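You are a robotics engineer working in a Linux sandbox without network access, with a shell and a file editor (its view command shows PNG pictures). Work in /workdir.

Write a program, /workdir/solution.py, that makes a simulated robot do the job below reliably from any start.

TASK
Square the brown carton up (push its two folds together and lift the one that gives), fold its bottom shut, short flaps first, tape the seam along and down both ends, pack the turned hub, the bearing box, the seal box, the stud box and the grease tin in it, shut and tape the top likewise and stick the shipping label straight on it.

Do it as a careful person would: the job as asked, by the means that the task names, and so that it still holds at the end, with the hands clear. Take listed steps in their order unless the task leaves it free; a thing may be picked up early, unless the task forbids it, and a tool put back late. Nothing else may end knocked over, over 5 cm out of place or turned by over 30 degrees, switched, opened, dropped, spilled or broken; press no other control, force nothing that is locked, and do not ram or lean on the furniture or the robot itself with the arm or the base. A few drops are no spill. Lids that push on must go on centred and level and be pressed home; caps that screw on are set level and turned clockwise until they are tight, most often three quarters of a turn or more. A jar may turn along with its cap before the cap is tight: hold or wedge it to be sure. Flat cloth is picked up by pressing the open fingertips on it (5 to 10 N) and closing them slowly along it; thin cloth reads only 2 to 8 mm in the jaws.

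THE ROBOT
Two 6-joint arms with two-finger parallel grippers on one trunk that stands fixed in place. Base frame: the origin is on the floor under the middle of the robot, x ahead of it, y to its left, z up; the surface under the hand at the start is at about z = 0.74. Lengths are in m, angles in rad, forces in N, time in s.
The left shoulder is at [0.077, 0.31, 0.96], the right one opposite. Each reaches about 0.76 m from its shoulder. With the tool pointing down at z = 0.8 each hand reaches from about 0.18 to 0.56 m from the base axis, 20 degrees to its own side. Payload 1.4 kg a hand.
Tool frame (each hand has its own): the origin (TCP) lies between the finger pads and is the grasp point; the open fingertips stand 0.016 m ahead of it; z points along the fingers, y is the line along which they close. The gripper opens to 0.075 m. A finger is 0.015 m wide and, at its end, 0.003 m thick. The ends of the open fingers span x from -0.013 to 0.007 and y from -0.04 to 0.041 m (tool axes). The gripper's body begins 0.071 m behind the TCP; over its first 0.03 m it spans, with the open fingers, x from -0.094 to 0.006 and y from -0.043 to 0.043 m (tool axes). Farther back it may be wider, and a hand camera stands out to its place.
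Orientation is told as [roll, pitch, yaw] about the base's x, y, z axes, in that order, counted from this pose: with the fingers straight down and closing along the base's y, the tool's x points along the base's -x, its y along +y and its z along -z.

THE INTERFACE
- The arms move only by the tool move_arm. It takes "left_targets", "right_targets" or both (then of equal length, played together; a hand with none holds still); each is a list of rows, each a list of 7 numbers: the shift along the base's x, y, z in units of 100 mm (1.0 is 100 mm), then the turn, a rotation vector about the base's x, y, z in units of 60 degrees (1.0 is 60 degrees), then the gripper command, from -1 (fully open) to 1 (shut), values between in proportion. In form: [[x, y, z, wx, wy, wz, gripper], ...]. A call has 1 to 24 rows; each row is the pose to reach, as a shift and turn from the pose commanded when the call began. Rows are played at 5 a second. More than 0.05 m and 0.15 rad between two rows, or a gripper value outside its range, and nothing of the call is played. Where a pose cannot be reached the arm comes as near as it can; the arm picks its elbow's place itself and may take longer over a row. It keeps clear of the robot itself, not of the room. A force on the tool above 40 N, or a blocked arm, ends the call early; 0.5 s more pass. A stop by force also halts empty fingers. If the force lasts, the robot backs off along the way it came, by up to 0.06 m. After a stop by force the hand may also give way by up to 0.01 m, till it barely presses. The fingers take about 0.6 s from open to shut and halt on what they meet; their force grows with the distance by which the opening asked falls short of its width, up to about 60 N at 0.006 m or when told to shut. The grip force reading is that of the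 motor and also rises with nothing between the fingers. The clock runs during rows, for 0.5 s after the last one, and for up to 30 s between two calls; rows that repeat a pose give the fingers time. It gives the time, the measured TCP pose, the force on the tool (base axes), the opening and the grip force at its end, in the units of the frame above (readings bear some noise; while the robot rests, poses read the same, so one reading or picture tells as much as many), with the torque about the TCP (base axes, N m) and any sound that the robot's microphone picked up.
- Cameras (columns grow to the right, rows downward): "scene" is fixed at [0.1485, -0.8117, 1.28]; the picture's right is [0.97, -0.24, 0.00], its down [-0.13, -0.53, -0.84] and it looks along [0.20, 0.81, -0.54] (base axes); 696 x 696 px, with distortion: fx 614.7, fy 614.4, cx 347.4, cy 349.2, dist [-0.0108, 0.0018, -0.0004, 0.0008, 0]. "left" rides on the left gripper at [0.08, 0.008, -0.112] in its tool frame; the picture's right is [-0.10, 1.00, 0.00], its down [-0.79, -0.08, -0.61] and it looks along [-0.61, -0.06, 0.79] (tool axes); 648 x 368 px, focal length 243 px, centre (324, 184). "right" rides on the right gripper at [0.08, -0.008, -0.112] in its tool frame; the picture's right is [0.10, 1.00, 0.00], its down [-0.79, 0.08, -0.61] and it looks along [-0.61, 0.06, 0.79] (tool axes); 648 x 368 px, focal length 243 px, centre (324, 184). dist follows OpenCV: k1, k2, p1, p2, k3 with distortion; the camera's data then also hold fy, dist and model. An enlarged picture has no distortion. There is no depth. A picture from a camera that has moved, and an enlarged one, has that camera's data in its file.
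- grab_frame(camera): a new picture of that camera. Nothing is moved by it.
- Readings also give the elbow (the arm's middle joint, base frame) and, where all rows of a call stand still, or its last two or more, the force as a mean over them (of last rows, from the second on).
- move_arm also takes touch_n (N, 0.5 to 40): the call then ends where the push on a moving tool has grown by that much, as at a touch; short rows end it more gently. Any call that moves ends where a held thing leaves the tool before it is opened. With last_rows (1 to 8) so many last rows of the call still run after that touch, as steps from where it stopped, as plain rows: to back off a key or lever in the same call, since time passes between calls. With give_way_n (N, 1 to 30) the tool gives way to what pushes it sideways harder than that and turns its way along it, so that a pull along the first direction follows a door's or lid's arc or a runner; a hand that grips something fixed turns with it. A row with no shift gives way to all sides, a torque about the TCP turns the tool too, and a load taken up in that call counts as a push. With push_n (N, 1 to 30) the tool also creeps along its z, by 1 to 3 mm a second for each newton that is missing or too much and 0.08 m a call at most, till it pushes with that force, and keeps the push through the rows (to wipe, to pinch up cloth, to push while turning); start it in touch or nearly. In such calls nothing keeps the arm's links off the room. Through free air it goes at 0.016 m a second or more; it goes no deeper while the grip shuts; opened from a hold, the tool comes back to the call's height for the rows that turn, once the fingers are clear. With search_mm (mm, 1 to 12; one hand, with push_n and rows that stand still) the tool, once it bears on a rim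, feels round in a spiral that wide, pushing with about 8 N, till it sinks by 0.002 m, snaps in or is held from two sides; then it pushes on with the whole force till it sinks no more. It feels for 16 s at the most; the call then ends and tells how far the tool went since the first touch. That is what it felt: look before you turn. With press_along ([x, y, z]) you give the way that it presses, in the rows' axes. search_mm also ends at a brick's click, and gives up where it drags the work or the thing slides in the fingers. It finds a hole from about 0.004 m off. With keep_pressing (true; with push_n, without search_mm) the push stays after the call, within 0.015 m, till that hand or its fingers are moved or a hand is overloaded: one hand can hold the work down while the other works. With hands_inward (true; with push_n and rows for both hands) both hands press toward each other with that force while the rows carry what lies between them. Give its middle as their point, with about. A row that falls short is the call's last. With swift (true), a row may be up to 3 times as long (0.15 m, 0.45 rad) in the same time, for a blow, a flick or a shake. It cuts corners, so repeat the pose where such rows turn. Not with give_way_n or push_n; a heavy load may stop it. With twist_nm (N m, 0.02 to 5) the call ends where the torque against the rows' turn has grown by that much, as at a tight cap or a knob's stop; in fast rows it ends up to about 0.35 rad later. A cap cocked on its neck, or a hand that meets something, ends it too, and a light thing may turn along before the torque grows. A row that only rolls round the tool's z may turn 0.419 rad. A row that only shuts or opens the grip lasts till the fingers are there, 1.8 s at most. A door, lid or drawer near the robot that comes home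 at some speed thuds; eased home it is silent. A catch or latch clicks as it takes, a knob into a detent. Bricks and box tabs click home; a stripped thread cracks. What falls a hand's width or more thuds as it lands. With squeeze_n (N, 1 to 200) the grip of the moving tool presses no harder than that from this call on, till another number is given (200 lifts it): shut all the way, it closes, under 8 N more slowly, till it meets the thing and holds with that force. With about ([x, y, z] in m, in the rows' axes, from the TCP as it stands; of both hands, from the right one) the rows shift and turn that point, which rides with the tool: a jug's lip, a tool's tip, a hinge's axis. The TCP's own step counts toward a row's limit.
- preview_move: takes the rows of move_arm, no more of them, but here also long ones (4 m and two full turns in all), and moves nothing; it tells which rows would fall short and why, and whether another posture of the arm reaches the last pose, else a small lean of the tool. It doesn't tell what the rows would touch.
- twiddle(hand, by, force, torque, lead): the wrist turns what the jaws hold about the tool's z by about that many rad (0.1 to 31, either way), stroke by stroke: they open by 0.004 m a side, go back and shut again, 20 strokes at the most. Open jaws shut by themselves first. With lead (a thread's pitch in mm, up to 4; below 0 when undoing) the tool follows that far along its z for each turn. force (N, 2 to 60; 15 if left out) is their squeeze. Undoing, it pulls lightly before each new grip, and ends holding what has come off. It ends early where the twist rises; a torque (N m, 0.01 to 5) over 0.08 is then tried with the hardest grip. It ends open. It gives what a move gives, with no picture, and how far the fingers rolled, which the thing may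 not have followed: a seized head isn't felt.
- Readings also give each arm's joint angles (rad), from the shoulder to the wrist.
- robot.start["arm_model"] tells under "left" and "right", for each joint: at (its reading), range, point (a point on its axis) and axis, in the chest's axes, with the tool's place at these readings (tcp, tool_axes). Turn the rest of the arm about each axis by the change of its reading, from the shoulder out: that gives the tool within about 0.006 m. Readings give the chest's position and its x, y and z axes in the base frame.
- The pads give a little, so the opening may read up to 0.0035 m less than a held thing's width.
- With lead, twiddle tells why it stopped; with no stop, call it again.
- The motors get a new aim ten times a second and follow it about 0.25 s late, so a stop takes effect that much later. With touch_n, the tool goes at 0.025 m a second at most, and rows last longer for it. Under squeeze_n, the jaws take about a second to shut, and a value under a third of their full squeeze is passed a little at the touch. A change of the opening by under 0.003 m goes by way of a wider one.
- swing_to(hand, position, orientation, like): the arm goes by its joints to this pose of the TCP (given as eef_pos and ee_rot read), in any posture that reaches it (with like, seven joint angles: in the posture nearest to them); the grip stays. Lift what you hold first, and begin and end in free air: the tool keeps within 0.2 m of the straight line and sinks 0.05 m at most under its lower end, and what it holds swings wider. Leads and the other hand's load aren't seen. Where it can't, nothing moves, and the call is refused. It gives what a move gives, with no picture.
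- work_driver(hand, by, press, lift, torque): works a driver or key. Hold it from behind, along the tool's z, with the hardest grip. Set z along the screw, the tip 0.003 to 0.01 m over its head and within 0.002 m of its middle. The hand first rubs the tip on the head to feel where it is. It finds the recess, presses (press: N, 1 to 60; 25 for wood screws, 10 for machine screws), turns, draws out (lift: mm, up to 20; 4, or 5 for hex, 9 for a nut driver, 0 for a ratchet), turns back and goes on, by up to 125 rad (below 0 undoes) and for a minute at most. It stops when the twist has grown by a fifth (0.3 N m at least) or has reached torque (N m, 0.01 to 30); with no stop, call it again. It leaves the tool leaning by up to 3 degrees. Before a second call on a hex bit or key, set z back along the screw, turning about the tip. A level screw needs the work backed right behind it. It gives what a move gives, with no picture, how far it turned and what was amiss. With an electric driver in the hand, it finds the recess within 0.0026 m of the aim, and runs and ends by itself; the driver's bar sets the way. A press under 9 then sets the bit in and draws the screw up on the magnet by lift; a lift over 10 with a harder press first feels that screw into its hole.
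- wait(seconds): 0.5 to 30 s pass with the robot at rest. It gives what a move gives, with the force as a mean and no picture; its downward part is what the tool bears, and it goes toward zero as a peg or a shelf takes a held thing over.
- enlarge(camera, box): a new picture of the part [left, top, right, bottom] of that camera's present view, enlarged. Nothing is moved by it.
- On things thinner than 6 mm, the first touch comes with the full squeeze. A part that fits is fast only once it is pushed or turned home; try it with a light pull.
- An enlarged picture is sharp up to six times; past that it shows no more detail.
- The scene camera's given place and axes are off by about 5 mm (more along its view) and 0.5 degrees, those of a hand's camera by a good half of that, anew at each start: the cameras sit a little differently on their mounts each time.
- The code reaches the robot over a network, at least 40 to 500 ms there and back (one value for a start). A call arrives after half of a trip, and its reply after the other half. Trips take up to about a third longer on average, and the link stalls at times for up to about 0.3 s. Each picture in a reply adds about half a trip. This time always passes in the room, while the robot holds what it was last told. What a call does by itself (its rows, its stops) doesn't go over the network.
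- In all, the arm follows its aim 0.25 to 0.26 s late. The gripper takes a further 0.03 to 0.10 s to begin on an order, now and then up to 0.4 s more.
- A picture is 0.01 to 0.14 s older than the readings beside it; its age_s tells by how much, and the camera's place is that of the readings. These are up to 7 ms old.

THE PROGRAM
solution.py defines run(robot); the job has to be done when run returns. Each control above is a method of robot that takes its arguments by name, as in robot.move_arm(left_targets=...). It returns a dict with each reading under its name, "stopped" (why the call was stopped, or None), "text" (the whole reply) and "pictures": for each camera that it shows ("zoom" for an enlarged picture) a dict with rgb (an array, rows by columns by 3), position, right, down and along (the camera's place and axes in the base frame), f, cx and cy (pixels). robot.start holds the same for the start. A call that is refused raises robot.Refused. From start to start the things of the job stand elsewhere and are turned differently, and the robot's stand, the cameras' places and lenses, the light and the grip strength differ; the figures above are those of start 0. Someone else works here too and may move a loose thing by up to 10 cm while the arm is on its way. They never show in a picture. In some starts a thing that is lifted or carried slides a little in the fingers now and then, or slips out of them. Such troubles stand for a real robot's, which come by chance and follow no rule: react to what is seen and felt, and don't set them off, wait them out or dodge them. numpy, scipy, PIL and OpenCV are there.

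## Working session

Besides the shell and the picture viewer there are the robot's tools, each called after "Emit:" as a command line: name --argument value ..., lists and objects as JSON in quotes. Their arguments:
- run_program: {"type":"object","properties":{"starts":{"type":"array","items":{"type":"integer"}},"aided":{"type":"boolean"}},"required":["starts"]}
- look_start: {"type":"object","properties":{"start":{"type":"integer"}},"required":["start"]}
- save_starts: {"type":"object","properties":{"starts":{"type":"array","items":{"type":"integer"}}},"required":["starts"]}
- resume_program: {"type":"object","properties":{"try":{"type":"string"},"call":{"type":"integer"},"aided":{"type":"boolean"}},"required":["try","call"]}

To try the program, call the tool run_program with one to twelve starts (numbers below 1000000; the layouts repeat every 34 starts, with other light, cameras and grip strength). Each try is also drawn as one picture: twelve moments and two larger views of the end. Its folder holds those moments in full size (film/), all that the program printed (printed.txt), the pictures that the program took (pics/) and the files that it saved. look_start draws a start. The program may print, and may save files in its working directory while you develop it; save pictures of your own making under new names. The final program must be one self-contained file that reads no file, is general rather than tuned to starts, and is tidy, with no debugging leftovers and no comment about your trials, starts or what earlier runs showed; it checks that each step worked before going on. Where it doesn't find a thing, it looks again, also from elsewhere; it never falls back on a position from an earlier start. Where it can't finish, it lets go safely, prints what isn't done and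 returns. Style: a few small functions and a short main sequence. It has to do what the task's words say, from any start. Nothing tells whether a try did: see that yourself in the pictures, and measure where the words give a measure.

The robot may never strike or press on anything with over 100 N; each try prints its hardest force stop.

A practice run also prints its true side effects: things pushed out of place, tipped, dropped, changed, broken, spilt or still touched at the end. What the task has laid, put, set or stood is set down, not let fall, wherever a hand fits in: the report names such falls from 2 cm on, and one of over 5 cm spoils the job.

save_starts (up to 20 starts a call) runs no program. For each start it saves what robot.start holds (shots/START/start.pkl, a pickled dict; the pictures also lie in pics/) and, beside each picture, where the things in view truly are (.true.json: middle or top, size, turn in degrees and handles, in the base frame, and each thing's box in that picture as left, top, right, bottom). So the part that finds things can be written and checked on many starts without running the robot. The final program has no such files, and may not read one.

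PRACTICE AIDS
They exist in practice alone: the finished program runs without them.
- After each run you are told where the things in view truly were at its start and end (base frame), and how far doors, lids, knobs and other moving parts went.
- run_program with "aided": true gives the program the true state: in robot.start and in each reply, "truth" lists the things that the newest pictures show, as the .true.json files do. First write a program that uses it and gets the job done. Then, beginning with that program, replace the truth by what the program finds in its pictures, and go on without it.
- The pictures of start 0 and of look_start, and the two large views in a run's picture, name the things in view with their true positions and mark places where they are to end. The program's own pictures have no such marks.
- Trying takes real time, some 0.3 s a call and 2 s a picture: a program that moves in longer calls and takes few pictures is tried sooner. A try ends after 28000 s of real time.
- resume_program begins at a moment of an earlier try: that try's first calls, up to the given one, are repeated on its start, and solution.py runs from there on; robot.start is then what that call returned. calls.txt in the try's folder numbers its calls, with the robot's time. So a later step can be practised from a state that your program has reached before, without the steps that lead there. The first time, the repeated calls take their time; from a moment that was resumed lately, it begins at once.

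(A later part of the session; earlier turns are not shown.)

```bash
cd /workdir; cat dev/core.py dev/rig.py
```

```text
from collections import namedtuple
from contextlib import contextmanager, suppress
from copy import copy

import numpy as np
import cv2
from scipy.ndimage import map_coordinates, uniform_filter1d
from scipy.sparse.csgraph import shortest_path
from scipy.spatial import ConvexHull
from scipy.spatial.transform import Rotation as Rot

TABLE = 0.74
DOWN = np.diag([-1.0, 1.0, -1.0])
X, Y, Z = np.eye(3)
OPEN, SHUT = -1.0, 1.0
FINGERTIP, WRIST, NO_LOAD = 0.016 * Z, 0.0437 * X + 0.1665 * Z, (0.0, np.zeros(3))
Aim = namedtuple('Aim', 'at R grip push', defaults=(None, None, None, np.zeros(3)))
Block = namedtuple('Block', 'at R half')
GRID = np.mgrid[-1:1:7j, -1:1:5j, -1:1:3j].reshape(3, -1).T
STIFFNESS, MOST_GIVE = np.array([80.0, 80.0, 80.0, 10.0, 10.0, 10.0]), 0.095


def vec(*a):
    return np.array(a, float)


def unit(v):
    return np.asarray(v, float) / np.linalg.norm(v)


def turn(axis, degrees):
    return Rot.from_rotvec(unit(axis) * np.radians(degrees)).as_matrix()


def rotvec(matrix):
    return Rot.from_matrix(matrix).as_rotvec()


def facing(heading, lean, roll=0.0):
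    """Tool axes: fingers leaning from straight down toward a heading, rolled about themselves (degrees)."""
    return turn(Z, heading) @ turn(Y, -lean) @ turn(Z, roll) @ DOWN


def heading(v):
    return np.degrees(np.arctan2(v[1], v[0]))


def sincos(degrees):
    return np.sin(np.radians(degrees)), np.cos(np.radians(degrees))


def gap(balls, blocks):
    """The least distance between balls (x, y, z, radius) and blocks; less than zero where they overlap."""
    at, R, half = map(np.array, zip(*blocks))
    beyond = np.abs((balls[:, :3] - at[:, None]) @ R) - half[:, None]
    return float((np.linalg.norm(np.maximum(beyond, 0), axis=2) + np.minimum(beyond.max(axis=2), 0) - balls[:, 3]).min())


def clearance(blocks, others):
    """The least distance between two sets of blocks."""
    dots = lambda some: np.pad(np.vstack([at + (GRID * half) @ R.T for at, R, half in some]), ((0, 0), (0, 1)))
    return min(gap(dots(blocks), others), gap(dots(others), blocks))


def best_of(choices, ease, enough):
    """The first choice that is easy enough, or else the easiest; and its ease."""
    best, found = -np.inf, None
    for choice in choices:
        least = enough
        for value in ease(choice):
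            least = min(least, value)
            if least <= best:
                break
        if least > best:
            best, found = least, choice
        if best >= enough:
            break
    return found, best


class Spot:
    """A place on the table with a heading: u runs along it (a), v to its left (n), z up."""

    def __init__(self, at, degrees):
        self.at, self.heading, self.R = vec(at[0], at[1], TABLE), float(degrees), turn(Z, degrees)
        self.a, self.n = self.R[:, 0], self.R[:, 1]

    def __call__(self, u=0.0, v=0.0, z=0.0):
        return self.at + self.R @ (u, v, z)

    def block(self, size, u=0.0, v=0.0):
        return Block(self(u, v, size[2] / 2), self.R, vec(*size) / 2)

    def moved(self, u=0.0, v=0.0, degrees=0.0):
        return Spot(self(u, v), self.heading + degrees)

    def off(self, other):
        """How far apart two spots are, counting a turn by what it does 0.1 m from the middle."""
        return np.linalg.norm(self.at - other.at) + 0.1 * np.linalg.norm(self.a - other.a)

    def toward(self, other, share):
        return Spot(self.at + share * (other.at - self.at), self.heading + share * (other.heading - self.heading))


def jaws(width):
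    """Gripper command for an opening in metres."""
    return float(np.clip(1 - 2 * width / 0.075, -1, 1))


def hand_balls(width):
    """Balls that fill a hand, in its own axes; the last two are the fingertips."""
    body = [(-0.044, 0, -0.167, 0.038), (-0.044, 0, -0.125, 0.034), (0.08, 0, -0.112, 0.019), (0.035, 0, -0.112, 0.012)]
    body += [(x, y, -0.086, 0.02) for x in (-0.077, -0.044, -0.011) for y in (-0.026, 0.026)]
    fingers = ((-0.06, 0.01, -0.06, 0.015), (-0.012, 0.01, -0.055, 0.016), (-0.03, 0.005, -0.03, 0.011),
               (-0.005, 0.003, -0.02, 0.011), (-0.003, -0.003, 0.009, 0.007))
    return np.array(body + [(x, side * (width / 2 + out), z, r) for x, out, z, r in fingers for side in (1, -1)])


class Arm:
    """One arm: its readings, the pose last commanded and its kinematics."""

    def __init__(self, name, start):
        self.name = name
        model = start['arm_model'][name]
        real = [0, 1, 3, 4, 5, 6]
        chest, axes = vec(*start['chest position']), np.array(start['chest axes']).T
        self.zero = np.array(model['at'])[real]
        self.limits = np.array(model['range'])[real]
        self.points = np.array(model['point'])[real] @ axes.T + chest
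        self.axes = np.array([unit(a) for a in np.array(model['axis'])[real] @ axes.T])
        self.home = (axes @ model['tcp'] + chest,
                     Rot.from_matrix(axes @ np.array(model['tool_axes']).T).as_matrix())
        self.shoulder = vec(*self.points[0, :2], self.points[1, 2])
        self.offset, self.shift = np.zeros(6), np.zeros(3)
        self.read(start)
        self.tip, self.load, self.held, self.trim = FINGERTIP, NO_LOAD, np.zeros((0, 4)), np.zeros(6)
        self.reset(jaws(self.width))

    def read(self, reply):
        get = lambda key: np.array(reply[self.name + '_' + key], float)
        self.told = get('eef_pos'), Rot.from_euler('xyz', get('ee_rot')).as_matrix() @ DOWN
        self.force, self.width = get('force'), float(get('width'))
        self.readings = get('joint angles')[[0, 1, 3, 4, 5, 6]]
        self.q = self.readings + self.offset
        self.p, self.R = self.turned(self.told[0] + self.shift, self.told[1], self.readings, self.offset)

    def chain(self, q):
        """Tool pose, and each joint's point and axis, at these joint angles."""
        R, t, points, axes = np.eye(3), self.shift, [], []
        for point, axis, angle in zip(self.points, self.axes, q - self.zero):
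            points.append(R @ point + t)
            axes.append(R @ axis)
            step = cv2.Rodrigues(axis * angle)[0]
            t = t + R @ (point - step @ point)
            R = R @ step
        return R @ self.home[0] + t, R @ self.home[1], np.array(points), np.array(axes)

    @property
    def ends(self):
        """The true angles at which the joints' readings reach their limits."""
        return self.limits + self.offset[:, None]

    def levers(self, q):
        """How the tool shifts and turns with each joint."""
        p, _, points, axes = self.chain(q)
        return np.cross(axes, p - points).T, axes.T

    def turned(self, p, R, q, by):
        """A pose near the joint angles q, after the joints have turned by so much."""
        (here, faced), (there, turned) = self.chain(q)[:2], self.chain(q + by)[:2]
        return p + there - here, turned @ faced.T @ R

    def solve(self, p, R):
        """Joint angles for a pose, and how far (rad) the nearest joint stays from its end."""
        x, z = R[:, 0], R[:, 2]
        wrist = p - R @ WRIST - self.shoulder - self.shift
        swing = np.arctan2(wrist[1], wrist[0])
        out = vec(np.cos(swing), np.sin(swing), 0)
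        pitch = np.arctan2(-z[2], z @ out)
        far, high = wrist @ out - 0.0738 * np.cos(pitch) - 0.02, wrist[2] + 0.0738 * np.sin(pitch)
        stretch = (far ** 2 + high ** 2 - 0.264 ** 2 - 0.2522 ** 2) / (2 * 0.264 * 0.2522)
        bend = np.arccos(np.clip(stretch, -1, 1))
        upper = np.arctan2(high, far) + np.arctan2(0.2522 * np.sin(bend), 0.264 + 0.2522 * np.cos(bend))
        side = np.sin(pitch) * out + np.cos(pitch) * Z
        mirror = np.sign(self.axes[0, 2])
        q = vec(mirror * swing, np.pi / 2 - upper, bend + 0.2402, pitch + upper - bend - 0.2402,
                np.pi / 2 - mirror * np.arcsin(np.clip(z @ np.cross(Z, out), -1, 1)),
                mirror * np.arctan2(np.cross(x, side) @ z, -side @ x))
        room = min((q - self.ends[:, 0]).min(), (self.ends[:, 1] - q).min(), bend - self.offset[2] - 0.15)
        return q, float(room if stretch < 1 else 1 - stretch - 0.15)

    def balls(self, q, grip):
        """Balls that fill the arm and what it holds; the last two are the fingertips."""
        p, R, points, _ = self.chain(q)
        wrist = p - R @ WRIST
        links = np.vstack([np.linspace(points[2], points[3], 5), (points[3] + points[4]) / 2, wrist + 0.065 * unit(points[4] - wrist)])
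        hand = np.vstack([self.held, hand_balls(0.0375 * (1 - grip))])
        return np.vstack([np.c_[links, [0.04] * 6 + [0.034]], np.c_[p + hand[:, :3] @ R.T, hand[:, 3]]])

    def body(self, q, grip):
        """The same balls, with those of the upper arm before them."""
        points = self.chain(q)[2]
        return np.vstack([np.c_[np.linspace(points[1], points[2], 6)[:5], np.full(5, 0.04)], self.balls(q, grip)])

    def confined(self, q, margin=0.0):
        return np.clip(q, *(self.ends + (margin, -margin)).T)

    def reachable(self, aim):
        """The aim with the tool turned as little as it takes to bring it within reach."""
        R = aim.R
        for _ in range(40):
            p = aim.at - R @ self.tip
            q, room = self.solve(p, R)
            if room >= 0.03:
                break
            if q[2] - self.offset[2] < 0.43:
                R = turn(np.cross(R[:, 2], aim.at - self.shoulder), 2) @ R
            else:
                R = self.chain(self.confined(q, 0.035))[1]
        return aim._replace(R=R)

    def tool(self, aim):
        """The tool's pose for an aim of the working tip."""
        return aim.at - aim.R @ self.tip, aim.R

    def bias(self, aim, q):
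        """How far from the angles q of an aim the joints must be sent, for their offsets and their give under load and push."""
        p, R = self.tool(aim)
        points, axes = self.chain(q)[2:]
        loads = ((self.load[0] * Z, p + R @ self.load[1]), (aim.push, aim.at))
        give = sum(np.cross(axes, at - points) @ force for force, at in loads) / STIFFNESS
        give = give / max(np.linalg.norm(give @ np.cross(axes, p - points)) / MOST_GIVE, 1)
        return self.confined(q + give, 0.015) - self.offset - q

    def command(self, aim):
        """The pose to command for an aim."""
        q = self.confined(self.solve(*self.tool(aim))[0])
        p, R = self.turned(*self.tool(aim), q, self.bias(aim, q))
        return p - self.shift + self.trim[:3], Rot.from_rotvec(self.trim[3:]).as_matrix() @ R

    def work_with(self, tip, load=NO_LOAD, held=()):
        """From now on aims place this point of the tool; load is a weight and where it hangs, held its balls."""
        self.aim = self.aim._replace(at=self.aim.at + self.aim.R @ (tip - self.tip))
        self.tip, self.load, self.held = tip, load, np.reshape(held, (-1, 4))

    def reset(self, grip):
        self.aim, self.sent = Aim(self.at, self.R, grip), self.told

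    @property
    def at(self):
        return self.p + self.R @ self.tip


class Camera:
    """A picture with the place of the camera that took it."""

    def __init__(self, picture):
        self.rgb = np.asarray(picture['rgb'])
        self.at = np.array(picture['position'], float)
        axes = np.array([picture[k] for k in ('right', 'down', 'along')], float).T
        self.R = Rot.from_matrix(axes).as_matrix()
        self.K = np.array([[picture['f'], 0, picture['cx']],
                           [0, picture.get('fy', picture['f']), picture['cy']], [0, 0, 1.0]])
        self.dist = np.array(picture.get('dist', np.zeros(5)), float)

    def project(self, points):
        points = np.asarray(points, float)
        c = (points.reshape(-1, 3) - self.at) @ self.R
        x, y = (c[:, :2] / np.maximum(c[:, 2:], 1e-4)).T
        k1, k2, p1, p2, k3 = self.dist
        r2 = np.minimum(x * x + y * y, 4.0)
        gain = 1 + r2 * (k1 + r2 * (k2 + r2 * k3))
        u = x * gain + 2 * p1 * x * y + p2 * (r2 + 2 * x * x)
        v = y * gain + p1 * (r2 + 2 * y * y) + 2 * p2 * x * y
        uv = np.c_[u, v] * np.diag(self.K)[:2] + self.K[:2, 2] - 0.5
        return uv.reshape(points.shape[:-1] + (2,))

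    def rays(self, pixels):
        pixels = np.asarray(pixels, float).reshape(-1, 1, 2) + 0.5
        flat = cv2.undistortPoints(pixels, self.K, self.dist).reshape(-1, 2)
        return np.c_[flat, np.ones(len(flat))] @ self.R.T

    def on_plane(self, pixels, z):
        rays = self.rays(pixels)
        return self.at + rays * ((z - self.at[2]) / rays[:, 2])[:, None]
class Stuck(Exception):
    """A step that cannot be done."""


class Upset(Stuck):
    """A step that went amiss and may be tried again."""


def blend(a, b, share):
    """The aim that share of the way from aim a to aim b."""
    R = Rot.from_rotvec(share * rotvec(b.R @ a.R.T)).as_matrix() @ a.R
    return Aim(a.at + share * (b.at - a.at), R, b.grip, a.push + share * (b.push - a.push))


def after(last, aim):
    """An aim in which what was left out stays as it was."""
    return Aim(*(old if new is None else new for old, new in zip(last, aim)))


def steps_between(a, b, speed, spin):
    """How many rows it takes from one pose to another."""
    return int(np.ceil(5 * max(np.linalg.norm(b[0] - a[0]) / speed,
                               np.linalg.norm(rotvec(b[1] @ a[1].T)) / spin, 0.01)))


class Rig:
    """Both arms and the cameras."""

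    def __init__(self, robot):
        self.robot = robot
        self.left, self.right = Arm('left', robot.start), Arm('right', robot.start)
        self.arms = (self.left, self.right)
        self.reply, self.eyes, self.goods, self.grasp, self.gun_home = robot.start, Eyes(robot, self.arms), {}, None, None
        self.blocks = {'table': Block(vec(0.6, 0, TABLE - 0.1), np.eye(3), vec(0.4, 1, 0.1)),
                       'bench': Block(vec(0, 0, 0.77), np.eye(3), vec(0.165, 0.48, 0.1))}

    def note(self, reply):
        self.reply = reply
        for arm in self.arms:
            arm.read(reply)
        return reply

    def play(self, aims, **options):
        """Play equally many aims for one or both arms as rows; a call that ends early is an upset."""
        rows, last = {arm: [] for arm in aims}, {arm: arm.sent for arm in aims}
        for step in zip(*aims.values()):
            step = [arm.reachable(aim) for arm, aim in zip(aims, step)]
            sent = {arm: arm.command(aim) for arm, aim in zip(aims, step)}
            count = max(steps_between(last[arm], sent[arm], 0.245, 0.74) for arm in aims)
            for arm, aim in zip(aims, step):
                ends = [Aim(*pose, aim.grip, aim.push) for pose in (last[arm], sent[arm])]
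                rows[arm] += [(blend(*ends, (k + 1) / count), aim) for k in range(count)]
            last = sent
        for first in range(0, len(rows[arm]), 24):
            targets = {arm.name + '_targets': [
                [*((row.at - arm.sent[0]) * 10).tolist(), *(rotvec(row.R @ arm.sent[1].T) / np.radians(60)).tolist(),
                 row.grip] for row, _ in part[first:first + 24]] for arm, part in rows.items()}
            reply = self.note(self.robot.move_arm(**targets, **options))
            for arm, part in rows.items():
                row, arm.aim = part[first:first + 24][-1]
                arm.sent = row[:2]
                self.trace(arm, reply)  # DEV
            trouble = reply['stopped'] or next((key for key in reply if 'out of reach' in key or 'leant on' in key), None)
            if trouble:
                for arm in self.arms if reply['stopped'] else rows:
                    self.relax(arm)
                raise Upset(trouble)

    def relax(self, arm):
        """Command an arm to stand where it is, so that the next rows start from a known pose."""
        with suppress(self.robot.Refused):
            angles = Rot.from_matrix(arm.told[1] @ DOWN).as_euler('xyz')
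            told = arm.told
            self.note(self.robot.swing_to(hand=arm.name, position=arm.told[0].tolist(), orientation=angles.tolist(),
                                          like=np.insert(arm.readings, 2, 0).tolist()))
        arm.reset(arm.aim.grip)
        arm.sent, arm.trim = told, np.zeros(6)
        self.trace(arm, self.reply)  # DEV

    def follow(self, paths, speed=0.2, spin=0.7, hold=0, **options):
        """Move arms together in straight lines through equally many aims each."""
        aims = {arm: [arm.aim] for arm in paths}
        for step in zip(*paths.values()):
            legs = {arm: (aims[arm][-1], after(aims[arm][-1], to)) for arm, to in zip(paths, step)}
            count = max(steps_between(arm.command(a), arm.command(b), speed, spin) for arm, (a, b) in legs.items())
            for arm, (a, b) in legs.items():
                aims[arm] += [blend(a, b, (k + 1) / count) for k in range(count)]
        self.play({arm: part[1:] + part[-1:] * hold for arm, part in aims.items()}, **options)

    def others(self, but=()):
        return [block for name, block in self.blocks.items() if name not in but]

    @contextmanager
    def ignoring(self, names):
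        known, self.blocks = self.blocks, {name: block for name, block in self.blocks.items() if name not in names}
        yield
        self.blocks = known

    def ease(self, arm, aim, blocks):
        """How freely an arm stands at an aim: the room of its joints (rad) or of its body (dm), whichever is less."""
        q, room = arm.solve(*arm.tool(aim))
        if room < 0:
            return room
        sent = arm.balls(q + arm.bias(aim, q) if aim.push.any() else q - arm.offset, aim.grip) - np.r_[arm.shift, 0]
        return min(room, 10 * gap(arm.balls(q, aim.grip)[:-2], blocks), 10 * gap(sent, [self.blocks['bench']]))

    def easiest(self, arm, styles, aims, blocks, enough):
        """Of several styles, each of which gives some aims, the first easy enough or else the easiest; and its ease."""
        return best_of(styles, lambda style: (self.ease(arm, aim, blocks) for aim in aims(style)), enough)

    def partner(self, arm, margin=0.0):
        """Blocks that fill the other arm."""
        other = self.arms[arm is self.left]
        balls = other.body(other.q, SHUT)[1:len(other.held) + 22:2]
        return [Block(ball[:3], np.eye(3), np.full(3, ball[3] + margin)) for ball in balls]

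    def apart(self, *aims):
        """How far (dm) the two arms stay from each other at their aims."""
        left, right = (arm.body(arm.solve(*arm.tool(aim))[0], aim.grip) for arm, aim in zip(self.arms, aims))
        return 10 * (np.linalg.norm(left[:, None, :3] - right[:, :3], axis=2) - left[:, 3:] - right[:, 3]).min()

    def route(self, arm, goal, margin):
        """Joint angles that lead an arm round the known things and the other arm to a goal."""
        blocks = self.others() + self.partner(arm, margin)
        ends = (arm.aim, goal)
        vias = [arm.reachable(aim._replace(at=aim.at + up * Z - back * aim.R[:, 2]))
                for aim in ends for up, back in ((0.05, 0), (0.11, 0), (0.18, 0), (0.02, 0.06), (0.1, 0.08))]
        midway = blend(*ends, 0.5)
        vias += [arm.reachable(aim._replace(at=midway.at + up * Z)) for aim, up in ((midway, 0.02), (midway, 0.07), (goal, 0.01), (arm.aim, 0.01))]
        vias += [Aim(arm.shoulder + (x, y, 0.08), facing(np.degrees(np.arctan2(y, x)), 35))
                 for x, y in ((0.36, 0), (0.3, -0.2), (0.3, 0.2))]
        nodes = np.array([arm.confined(arm.solve(*arm.tool(aim))[0], 0.03) for aim in (*ends, *vias)])
        room = lambda q: gap(arm.balls(q, goal.grip), blocks)
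        need = np.minimum([room(q) - 0.003 for q in nodes[:2]], 0.025)
        length = np.linalg.norm((nodes[:, None] - nodes) * (2, 2, 2, 1, 1, 0.5), axis=2) + 0.2
        cost = length + [2 * arm.load[0] * (arm.chain(q)[0][2] - TABLE) ** 2 for q in nodes]
        tried = set()
        while True:
            before = shortest_path(cost, indices=1, return_predecessors=True)[1]
            way = [0]
            while way[-1] != 1:
                way.append(before[way[-1]])
            fresh = [leg for leg in zip(way, way[1:]) if leg not in tried]
            if not fresh:
                return nodes[way]
            for i, j in fresh:
                tried |= {(i, j), (j, i)}
                steps = np.linspace(nodes[i], nodes[j], int(length[i, j] / 0.1) + 2)
                wanted = np.min([need[k] + 0.06 * np.linalg.norm(steps - nodes[k], axis=1) for k in (0, 1)], axis=0)
                lack = (np.minimum(wanted, 0.025) - [room(q) for q in steps]).max()
                cost[(i, j), (j, i)] += 2000 * max(lack, 0)

    def lead(self, arm, goal, margin):
        """Move an arm through free air by its joints, which keeps the way within reach."""
        way = self.route(arm, goal, margin)
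        poses = [arm.chain(q)[:2] for a, b in zip(way, way[1:])
                 for q in np.linspace(a, b, int(np.abs((b - a) * (1.4, 1.4, 1.4, 1, 1, 1)).max() / 0.13) + 2)[1:]]
        arm.trim = np.zeros(6)
        self.play({arm: [Aim(p + R @ arm.tip, R, goal.grip) for p, R in poses[:-1]] + [goal]})

    def sidestep(self, arm):
        """Shift an arm that has come too near the trunk or the other arm to where it has more room."""
        robot, things, grip = self.partner(arm, 0.055) + [self.blocks['bench']], self.others(), arm.aim.grip
        need = min(gap(arm.balls(arm.q, grip), things), 0.01)

        def room(aim):
            q, joints = arm.solve(*arm.tool(aim))
            return gap(arm.balls(q, grip), robot) + 10 * min(gap(arm.balls(q, grip), things) - need, 0) + min(joints - 0.03, 0)
        if gap(arm.balls(arm.q, grip), robot) < 0.02 and not arm.aim.push.any():
            with suppress(Upset):
                self.follow({arm: [max((Aim(arm.at + 0.05 * way, arm.aim.R) for way in BALL), key=room)]}, speed=0.1)

    def travel(self, goals):
        """Bring arms to their goals, one after the other."""
        goals = {arm: arm.reachable(after(arm.aim, goal)) for arm, goal in goals.items()}
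        crowded = lambda arm: -gap(arm.balls(arm.solve(*arm.tool(goals[arm]))[0], SHUT), self.partner(arm))
        for margin in (0.01, 0.04, 0.06, 0.07):
            try:
                for arm in sorted(goals, key=crowded):
                    if not all(map(np.allclose, goals[arm], arm.aim)):
                        self.lead(arm, goals[arm], margin)
                return
            except Upset as trouble:
                if margin > 0.06 or 'out of reach' not in str(trouble):
                    raise
                for arm in self.arms:
                    self.sidestep(arm)

    def arrive(self, goals, what, has_moved):
        """Bring hands near a thing and look whether it still stands where it stood, which may take them away again."""
        self.travel(goals)
        if has_moved():
            raise Upset(f'the {what} has been moved')
        self.travel(goals)

    def go(self, arm, at=None, R=None, grip=None, push=np.zeros(3), **options):
        self.follow({arm: [Aim(at, R, grip, push)]}, **options)

    def shift(self, arm, by, **options):
        self.go(arm, arm.aim.at + by, **options)

    def steer(self, arm, *ways):
        """Allow, in the next moves, for how far an arm has strayed along directions in which nothing holds it."""
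        arm.trim = arm.trim + 0.7 * np.r_[sum(((arm.aim.at - arm.at) @ way) * way for way in ways), np.zeros(3)]

    def settle(self, *arms, within=0.0015, tries=3):
        """Take out sag and friction, so that arms in free air stand where they were sent."""
        for done in range(tries):
            off = {arm: np.r_[arm.tool(arm.aim)[0] - arm.p, rotvec(arm.aim.R @ arm.R.T)] for arm in arms}
            off = {arm: error for arm, error in off.items()
                   if np.linalg.norm(error[:3]) > within or np.linalg.norm(error[3:]) > 0.025}
            if not off:
                return
            for arm, error in off.items():
                if done and np.linalg.norm(error[:3]) > 0.016:
                    raise Upset(f'the {arm.name} hand is held up')
                arm.trim = arm.trim + 0.8 * error
            self.play({arm: [arm.aim] for arm in off})
```

```bash
cd /workdir; cat dev/goods.py dev/see.py
```

```text
Berth = namedtuple('Berth', 'u v z way leans tilt')
BERTHS = {'turned hub': Berth(0, -0.025, 0.003, 180, (0, 12), 0), 'bearing box': Berth(0.06, 0.006, 0.006, 0, (30,), 7),
          'seal box': Berth(-0.06, 0.006, 0.006, 180, (30,), 7), 'stud box': Berth(0, 0.037, 0.005, 180, (0, 11), 16),
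          'grease tin': Berth(0.002, 0.027, 0.034, 180, (0, 16), 7)}
WEIGHTS = {'turned hub': 1.8, 'bearing box': 1.2, 'seal box': 0.7, 'stud box': 1.2, 'grease tin': 0.7}
LEANS, SKEWS = (0, 20, 35, 46, 52), (0, 15, -15)
SLIDING = ((25, 0), (40, 0), (50, 0), (50, -90), (50, 90), (65, -90), (65, 90))


def girth(name):
    return 0.037 if name == 'turned hub' else GOODS[name][1]


def grip_aim(name, spot, lean, up=0.0, slack=0.03):
    """The aim for a hand round a good; the jaws close across the spot's heading. What goes to the carton's ends juts out ahead."""
    faced, back = facing(spot.heading, lean), 0.0005 * min(lean, BERTHS[name].leans[0])
    return Aim(spot(-back, 0, up + (0.0345 if name == 'turned hub' else 0.024)) + faced @ FINGERTIP, faced, jaws(girth(name) + slack))


def hover_aim(name, spot, lean):
    """The aim for a hand whose camera has the good in view."""
    return grip_aim(name, spot.moved(-0.06 * sincos(lean)[0]), lean, 0.07)


def holds(name, spot, skews=(0,)):
    """The spot with all headings at which a hand can close on the good."""
    ways = range(0, 360, 20 if name in ROUND else 180 if name == 'stud box' else 90)
    return [spot.moved(degrees=way + skew) for skew in (skews[:1] if name in ROUND else skews) for way in ways]


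def handy(rig, arm, name, spots, lean):
    """Of these spots, the first at which an arm can easily hold a good; and that ease."""
    near, loose = rig.others([name]), rig.others([name, 'table'])

    def eases(spot):
        low = grip_aim(name, spot, lean)
        yield from (rig.ease(arm, aim, near) for aim in (low, grip_aim(name, spot, lean, 0.07)))
        yield 10 * gap(arm.balls(arm.solve(*arm.tool(low))[0], low.grip)[-2:], loose)
        yield rig.ease(arm, hover_aim(name, spot, lean), near)
        yield rig.apart(*(low if each is arm else parked(each) for each in rig.arms)) - 0.65
    return best_of(spots, eases, 0.1)


def taking(rig, arm, name, leans, place=None):
    """The easiest hold and lean with which an arm can take a good where it stands, or at a place; and that ease."""
    def eases(way):
        yield min(handy(rig, arm, name, [way[0]], way[1])[1], 0.1) - 0.0015 * way[2]
    ways = [(spot, lean, abs(skew)) for skew in SKEWS[:1 if name in ROUND else 3] for lean in leans for spot in holds(name, place or rig.goods[name], (skew,))]
    (spot, lean, _), ease = best_of(ways, eases, 0.1)
    return spot, lean, ease


def free_spots(rig, name, favoured, taboo=()):
    """Places for a good, well apart from all else, the nearest to a favoured one first."""
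    places = within(table_places(0.02), rig.low + 0.042, rig.high - (0.045, 0.05))
    blocks = rig.others((name, 'table', 'leaflet'))
    places = [at for at in places if gap(np.r_[at, 0.058][None], blocks) > 0 and (not taboo or gap(np.r_[at, 0.046][None], taboo) > 0)]
    return [Spot(at, 0) for at in sorted(places, key=lambda at: np.linalg.norm(at[:2] - favoured))]


def approach_good(rig, arm, name, aim):
    """Bring a hand over a good and make sure that it still stands where it stood."""
    before, other = rig.goods[name], rig.arms[arm is rig.left]
    rig.arrive({other: parked(other), arm: aim}, name, lambda: np.linalg.norm(see_good(rig, name, before, arm).at - before.at) > 0.02)
    return rig.goods[name]


def take_good(rig, arm, name, spot, lean):
    now = approach_good(rig, arm, name, hover_aim(name, spot, lean))
    spot = min(holds(name, now if name not in ROUND else Spot(now.at, spot.heading), SKEWS), key=spot.off)
    for up in (0.03, 0.0):
        rig.follow({arm: [grip_aim(name, spot, lean, up)]}, speed=0.1)
        rig.settle(arm, within=0.002)
    rig.go(arm, grip=SHUT, hold=3)
    log('grip', name, arm.width)  # DEV
    if not -0.008 < arm.width - girth(name) < (0.016 if name == 'stud box' else 0.006):
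        raise Upset(f'the {name} is not in the hand')
    arm.work_with(FINGERTIP, (WEIGHTS[name], np.zeros(3)), (0, 0, 0.005, 0.035))
    rig.carried = name, spot, lean
    del rig.blocks[name]
    rig.shift(arm, 0.07 * Z, speed=0.12)
    log('grip sag', (arm.at - arm.aim.at) * 1000)  # DEV


def lower_good(rig, arm, aim, over):
    """Lower the held good by aims that are given for a height and a slack of the jaws; tells whether it got right down."""
    shut = lambda up: aim(up, 0)._replace(grip=SHUT)
    for up in (over, 0.012):
        rig.follow({arm: [shut(up)]}, speed=0.1)
        rig.settle(arm, within=0.002, tries=3 if up > 0.03 else 1)
    rig.follow({arm: [shut(0.004), shut(-0.003)]}, speed=0.04, hold=1)
    log('down', (arm.at - shut(0).at) * 1000)  # DEV
    return arm.at[2] < shut(0).at[2] + 0.007


def release_good(rig, arm, aim, away):
    arm.work_with(FINGERTIP)
    rig.follow({arm: [aim(0, 0)._replace(grip=SHUT)]})
    rig.follow({arm: [aim(0, 0.013)]}, hold=2)
    rig.follow({arm: [aim(0.035, 0.013), away]}, speed=0.1)


def set_down(rig, arm, place=None):
    """Set the held good down on a place, or else where it was taken."""
    name, taken, lean = rig.carried
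    place = place or taken
    rig.travel({arm: grip_aim(name, place, lean, 0.07)._replace(grip=SHUT)})
    aim = lambda up, slack: grip_aim(name, place, lean, up, slack)
    lower_good(rig, arm, aim, 0.04)
    release_good(rig, arm, aim, hover_aim(name, place, lean))
    see_good(rig, name, place, arm)


def slide_way(rig, name):
    """With which arm, held how, and to where a good can best be slid, straight or round a corner; and how easy that is."""
    spot, top, near = rig.goods[name], GOODS[name][2] * Z, rig.others([name])

    def eases(way):
        arm, faced, stops = way
        for start, goal in zip((spot, *stops), stops):
            yield 10 * min(*(goal.at[:2] - rig.low), *(rig.high - goal.at[:2])) - 0.3
            yield 10 * clearance([start.toward(goal, share).block(GOODS[name]) for share in (0.5, 1)], rig.others((name, 'table'))) + 0.02
            yield from (rig.ease(arm, Aim(at + top, faced, SHUT), near) for at in (start.at, start.at + 0.04 * Z, goal.at))
        if goal not in taken:
            taken[goal] = max(taking(rig, taker, name, LEANS, goal)[2] for taker in rig.arms)
        yield taken[goal]
    shifted = lambda start, far, way: Spot(start.at + far * turn(Z, way) @ X, spot.heading)
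    paths, taken = [(shifted(spot, far, way),) for far in (0.05, 0.08, 0.11) for way in range(90, 271, 30)], {}
    paths += [(corner, shifted(corner, far, 180)) for aside in (0.06, 0.09, 0.12) for corner in (shifted(spot, aside, 85), shifted(spot, aside, -85))
              for far in (0.08, 0.12)]
    (arm, faced, stops), ease = best_of([(arm, facing(heading(spot.at - arm.shoulder) + off, *style), stops) for stops in paths for arm in rig.arms
                                         for off in (0, -25, 25) for style in SLIDING], eases, 0.07)
    return arm, faced, stops[0], ease


def slide_good(rig, name):
    """Slide a good that no hand can close on to a better place, under a fingertip."""
    arm, faced, goal, ease = slide_way(rig, name)
    log('move slide', arm.name, name, goal.at, np.degrees(np.arccos(-faced[2, 2])).round(), round(ease, 2))  # DEV
    if ease < -0.03:
        raise Stuck(f'the {name} is out of reach')
    on = lambda spot, up, push=np.zeros(3): Aim(spot(0, 0, GOODS[name][2] + up), faced, SHUT, push)
    spot = approach_good(rig, arm, name, on(rig.goods[name], 0.04))
    rig.follow({arm: [on(spot, 0.012)]}, speed=0.1)
    rig.settle(arm)
    pull = 2 * unit(goal.at - spot.at) - 5 * Z
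    rig.follow({arm: [on(spot, 0, -5 * Z)]}, speed=0.05, hold=1)
    rig.follow({arm: [on(spot, 0, pull), on(goal, 0, pull)]}, speed=0.05, hold=1)
    shot(rig, 'slid', goal.at, .25)  # DEV
    rig.follow({arm: [on(goal, 0, -5 * Z), on(goal, 0.003), on(goal, 0.06)]}, speed=0.05)
    see_good(rig, name, goal, arm)


def move_good(rig, arm, name, targets):
    """Have an arm take a good to the first of some spots that it reaches well; tells whether it could."""
    def eases(lean):
        yield taking(rig, arm, name, [lean])[2]
        yield handy(rig, arm, name, places, lean)[1]
    places = [spot for target in targets for spot in holds(name, target)]
    lean, ease = best_of(LEANS, eases, 0.1)
    log('move', arm.name, name, lean, round(ease, 2))  # DEV
    if ease > 0.02:
        place = handy(rig, arm, name, places, lean)[0]
        take_good(rig, arm, name, *taking(rig, arm, name, [lean])[:2])
        set_down(rig, arm, place)
    return ease > 0.02


def put_aside(rig, name, zones):
    return move_good(rig, rig.left, name, free_spots(rig, name, (0.36, 0.2), zones)[:25])


def relay_spots(rig, arm, name, leans):
    """A few spots at which an arm could take a good with ease."""
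    spots = []
    for free in free_spots(rig, name, (rig.low[0] + 0.08, 0.02), [rig.goods[name].block((0.001, 0.001, 0.01))]):
        way, far = heading(free.at - arm.shoulder), np.linalg.norm((free.at - arm.shoulder)[:2])
        found = [handy(rig, arm, name, [free.moved(degrees=way + by) for by in (0, 30, -30, 60, -60, 90, -90)], lean)
                 for lean in leans if far < 0.48 + 0.0033 * lean]
        spots += [spot for spot, ease in found if ease > 0.07][:1]
        if len(spots) > 7:
            break
    return spots


def clear_relay(rig, name, leans):
    """Move another good off the place where the left hand would put one for the right; tells whether it could."""
    with rig.ignoring(GOODS):
        spots = [spot for spot in relay_spots(rig, rig.right, name, leans) if spot.at[1] > rig.carton.spot.at[1]]
    zones = [spot.block((0.13, 0.13, 0.1)) for spot in spots[:1]]
    crowd = [each for each in rig.goods if each != name and zones and clearance([rig.blocks[each]], zones) < 0]
    return any(put_aside(rig, each, zones) for each in crowd)


def hand_over(rig, arm, name, leans):
    """Tells whether an arm can take a good with one of these leans; if not, the good is moved to or toward where it can."""
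    if taking(rig, arm, name, leans)[2] > 0.04:
        return True
    other = rig.arms[arm is rig.left]
    brings = lambda mover, wanted: taking(rig, mover, name, LEANS)[2] > 0.02 and move_good(rig, mover, name, relay_spots(rig, arm, name, wanted))
    clears = lambda wanted: arm is rig.right and clear_relay(rig, name, wanted)
    if not (brings(other, leans) or clears(leans) or brings(arm, leans) or clears(LEANS[:4]) or brings(other, LEANS[:4])):
        slide_good(rig, name)
    return False


def berth_aim(carton, name, lean, up, slack, aside=0.0):
    """The aim for a good over its berth; those at the ends are pushed up to the wall as they come down."""
    u, v, z, way, leans, tilt = BERTHS[name]
    spot = carton.spot.moved(u + aside, v, way).moved(np.interp(up, (0.004, 0.012), (0.02 * (leans[0] > 0), 0)))
    tilted = turn(carton.spot.a, tilt)
    aim = grip_aim(name, spot, lean, 0, slack)
    rise = z + up + abs(sincos(tilt)[0]) * GOODS[name][1] / 2
    return Aim(spot(0, 0, rise) + tilted @ (aim.at - spot.at), tilted @ aim.R, aim.grip)


def pack_good(rig, name):
    R, leans = rig.right, BERTHS[name].leans
    for arm in rig.arms:
        if len(arm.held) and not (arm is R and rig.carried[0] == name and rig.carried[2] in leans):
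            set_down(rig, arm)
    if not len(R.held):
        until(rig, 'spread the short flaps', lambda: max(rig.carton.flaps[SHORTS]) < -22, lambda: spread(rig), 4)
        bring(rig, rig.folding)
        if not hand_over(rig, R, name, leans):
            return
        take_good(rig, R, name, *taking(rig, R, name, leans)[:2])
    lean = rig.carried[2]
    rig.travel({R: berth_aim(rig.carton, name, lean, 0.19 - BERTHS[name].z, 0)._replace(grip=SHUT)})
    carton = see_carton(rig)
    park(rig, rig.left)
    for over, aside in ((0.15 - BERTHS[name].z, 0), (0.025, 0.009), (0.025, -0.009), (0.025, 0)):
        aim = lambda up, slack: berth_aim(carton, name, lean, up, slack, aside)
        if lower_good(rig, R, aim, over):
            break
    release_good(rig, R, aim, aim(0.18 - BERTHS[name].z, 0.013))
    del rig.goods[name]
    rig.eyes.hand(R); log('shot', last_pic(), in_box(carton))  # DEV


def pack(rig):
    for name in BERTHS:
        until(rig, f'pack the {name}', lambda: name not in rig.goods, lambda: pack_good(rig, name), 12)


def stow(rig, zones):
    """Put the goods out of the zones in which the carton is to be worked, and within reach of the left hand."""
    L = rig.left

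    def step(name):
        for arm in rig.arms:
            if len(arm.held):
                set_down(rig, arm)
        if hand_over(rig, L, name, LEANS) and not put_aside(rig, name, zones):
            slide_good(rig, name)

    def clear(name):
        return name in rig.blocks and clearance([rig.blocks[name]], zones) > 0.002 and np.linalg.norm((rig.goods[name].at - L.shoulder)[:2]) < 0.665

    for name in sorted(GOODS, key=lambda name: rig.goods[name].at[0]):
        until(rig, f'move the {name} aside', lambda: clear(name), lambda: step(name), 6)


LOOKOUTS = (((0.30, 0.22, 0.99, -5, 0, 0), (0.28, -0.52, 0.98, -15, 0, 0)),
            ((0.42, 0.16, 0.95, -65, 15, 0), (0.38, -0.42, 0.95, 60, 15, 0)),
            ((0.33, 0.02, 0.95, -35, 15, 35), (0.32, -0.30, 0.93, 0, 25, -30)),
            ((0.30, 0.30, 1.00, 0, 10, 0), (0.32, -0.06, 0.97, 25, 5, -10)),
            ((0.38, 0.20, 1.00, -15, 30, 0), (0.36, -0.49, 1.00, -32, 30, 0)))


def look_round(rig, up=0.0):
    """Views of the whole table from several sides; a hand that holds something stays where it is."""
    views = []
    for poses in LOOKOUTS:
        free = {arm: Aim(vec(*pose[:3]) + up * Z, facing(*pose[3:]), OPEN) for arm, pose in zip(rig.arms, poses) if not len(arm.held)}
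        rig.travel(free)
        views += [rig.eyes.hand(arm) for arm in free]
    return views + [rig.eyes.fixed()]


def seek(rig, what, finder, at, arms):
    """What a finder makes of the views from here, or else of views from all round."""
    for up in (None, 0.06, 0.1):
        if up and any(arm.aim.push.any() for arm in rig.arms):
            raise Upset(f'the {what} is hidden')
        views = look_round(rig, up) if up else [rig.eyes.close_up(at)] + [rig.eyes.hand(arm) for arm in arms]
        if what != 'carton':
            if up:
                note_carton(rig, find_carton(views, [rig.carton], False) or rig.carton)
            for view in views:
                view.hide(cuboid(rig.blocks['carton']))
        found = finder(views)
        if found is not None:
            return found
    raise Stuck(f'the {what} is not to be seen')


def note_carton(rig, carton):
    rig.carton, rig.blocks['carton'] = carton, carton.hull()
    check_carton(rig)  # DEV
    return carton


def see_carton(rig, *guesses):
    guesses = guesses or (rig.carton,)
    middle, loose = guesses[0].spot(0, 0, guesses[0].middle), np.any([guess.flaps[:4] != rig.carton.flaps[:4] for guess in guesses], axis=0)
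    return note_carton(rig, seek(rig, 'carton', lambda views: find_carton(views, guesses, loose), middle, rig.arms))


def note_gun(rig, gun):
    rig.gun = gun
    rig.blocks.update(roll=gun.block((0.17, 0.125, 0.06), 0.068), handle=gun.block((0.14, 0.024, 0.046), -0.085, -0.017))
    check_spot(rig, 'red tape gun', gun)  # DEV
    return gun


def see_gun(rig, guess):
    def finder(views):
        views[1].doubt[2] = 0.009
        if len(views) > 3:
            return find_gun(views, table_places(0.02), range(-180, 180, 15))
        return find_gun(views, around(guess, 0.13, 0.015), guess.heading + np.arange(-45, 46, 15))
    return note_gun(rig, seek(rig, 'tape gun', finder, guess.at, [rig.right]))


def note_label(rig, label):
    rig.label = label
    rig.blocks.update(feeder=label.block((0.123, 0.126, 0.079), 0.036), label=label.block((0.034, 0.066, 0.079), -0.035))
    check_spot(rig, 'shipping label', label.moved(degrees=-90))  # DEV
    return label


def see_label(rig, guess):
    finder = lambda views: find_label(views, around(guess, 0.12, 0.012), guess.heading + np.arange(-30, 31, 15))
    return note_label(rig, seek(rig, 'label', finder, guess.at, [rig.left]))


def label_views(rig, at):
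    held, rig.left.held = rig.left.held, rig.left.held[:0]
    views = [rig.eyes.close_up(at, 0.3), rig.eyes.hand(rig.right)]
    rig.left.held = held
    return views


def see_held_label(rig, guess, z):
    """Where the label hangs over the table, as the left hand holds its near end at a height."""
    label, quality = fit_label(label_views(rig, guess(0, 0, z)), guess, z, 26, 8)
    log('note held label q%.2f' % quality, ((label.at - guess.at) @ guess.R * 1000).round(), round(label.heading - guess.heading, 1)); check_spot(rig, 'shipping label', label.moved(degrees=-90))  # DEV
    if quality < 0.25:
        rig.left.work_with(FINGERTIP)
        raise Upset('the label is not in the hand')
    return label


def see_laid_label(rig):
    guess, z = see_carton(rig).spot.moved(0, LABEL_BERTH), rig.carton.rim + 0.002
    label, quality = fit_label(label_views(rig, guess(0, 0, z)), guess, z, 0, 1)
    log('note laid label q%.2f' % quality, ((label.at - guess.at) @ guess.R * 1000).round(), round(label.heading - guess.heading, 1), TRUTH.get('shipping label'), TRUTH.get('brown carton', {}).get('yaw'))  # DEV
    if quality < 0.3:
        raise Stuck('the label is not to be seen on the carton')
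    return label


def note_good(rig, name, spot):
    rig.goods[name], rig.blocks[name] = spot, spot.block(GOODS[name])
    check_spot(rig, name, spot)  # DEV
    return spot


def open_places(rig, places, but=()):
    """Those of the places that lie on the free table and on no known thing."""
    return clear_of(within(places, rig.low + 0.015, rig.high - (0.045, 0.015)), rig.others(('table', 'label', *but)))


def see_good(rig, name, guess, arm):
    def finder(views):
        places = around(guess, 0.13, 0.008) if len(views) < 4 else table_places(0.012)
        return find_good(views, name, open_places(rig, places, [name]))
    return note_good(rig, name, seek(rig, name, finder, guess.at, [arm]))


def take_stock(rig, views):
    """Set the cameras and arms right by the flat carton's outline and find all things; tells whether all were found."""
    carton, found = find_flat(views)
    log('flat q %.2f' % found.quality)  # DEV
    if found.quality < 0.55:
        return False
    views = rig.eyes.learn(found.errors, views)
    rig.note(rig.reply)
    for arm in rig.arms:
        arm.reset(OPEN)
    gun = find_gun(views, table_places(0.02), range(-180, 180, 15))
    label = find_label(views, table_places(0.015), range(-45, 46, 15))
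    if gun is None or label is None:
        return False
    note_carton(rig, carton), note_gun(rig, gun), note_label(rig, label)
    rig.low, rig.high = free_table(views, carton.spot, [carton.hull(), label.block((0.15, 0.12, 0.07), 0.02)])
    rig.blocks['table'] = Block(vec(rig.low[0] + 0.4, 0, TABLE - 0.1), np.eye(3), vec(0.4, 1, 0.1))
    rig.blocks['leaflet'] = Block(vec(rig.high[0] + 0.145, 0, TABLE + 0.1), turn(Y, 20), vec(0.1, 1, 0.18))
    log('table', rig.low, rig.high)  # DEV
    for name in PAINT:
        spot = find_good(views, name, open_places(rig, table_places(0.012), [name]))
        if spot is None:
            return False
        note_good(rig, name, spot)
    return True


def survey(rig):
    first = [rig.eyes.view(rig.robot.start['pictures'][name], arm) for name, arm in (('scene', None), ('left', rig.left), ('right', rig.right))]
    if not (take_stock(rig, first + look_round(rig)) or any(take_stock(rig, look_round(rig, up)) for up in (0.0, 0.04))):
        raise Stuck('not all things of the job are to be seen')
```

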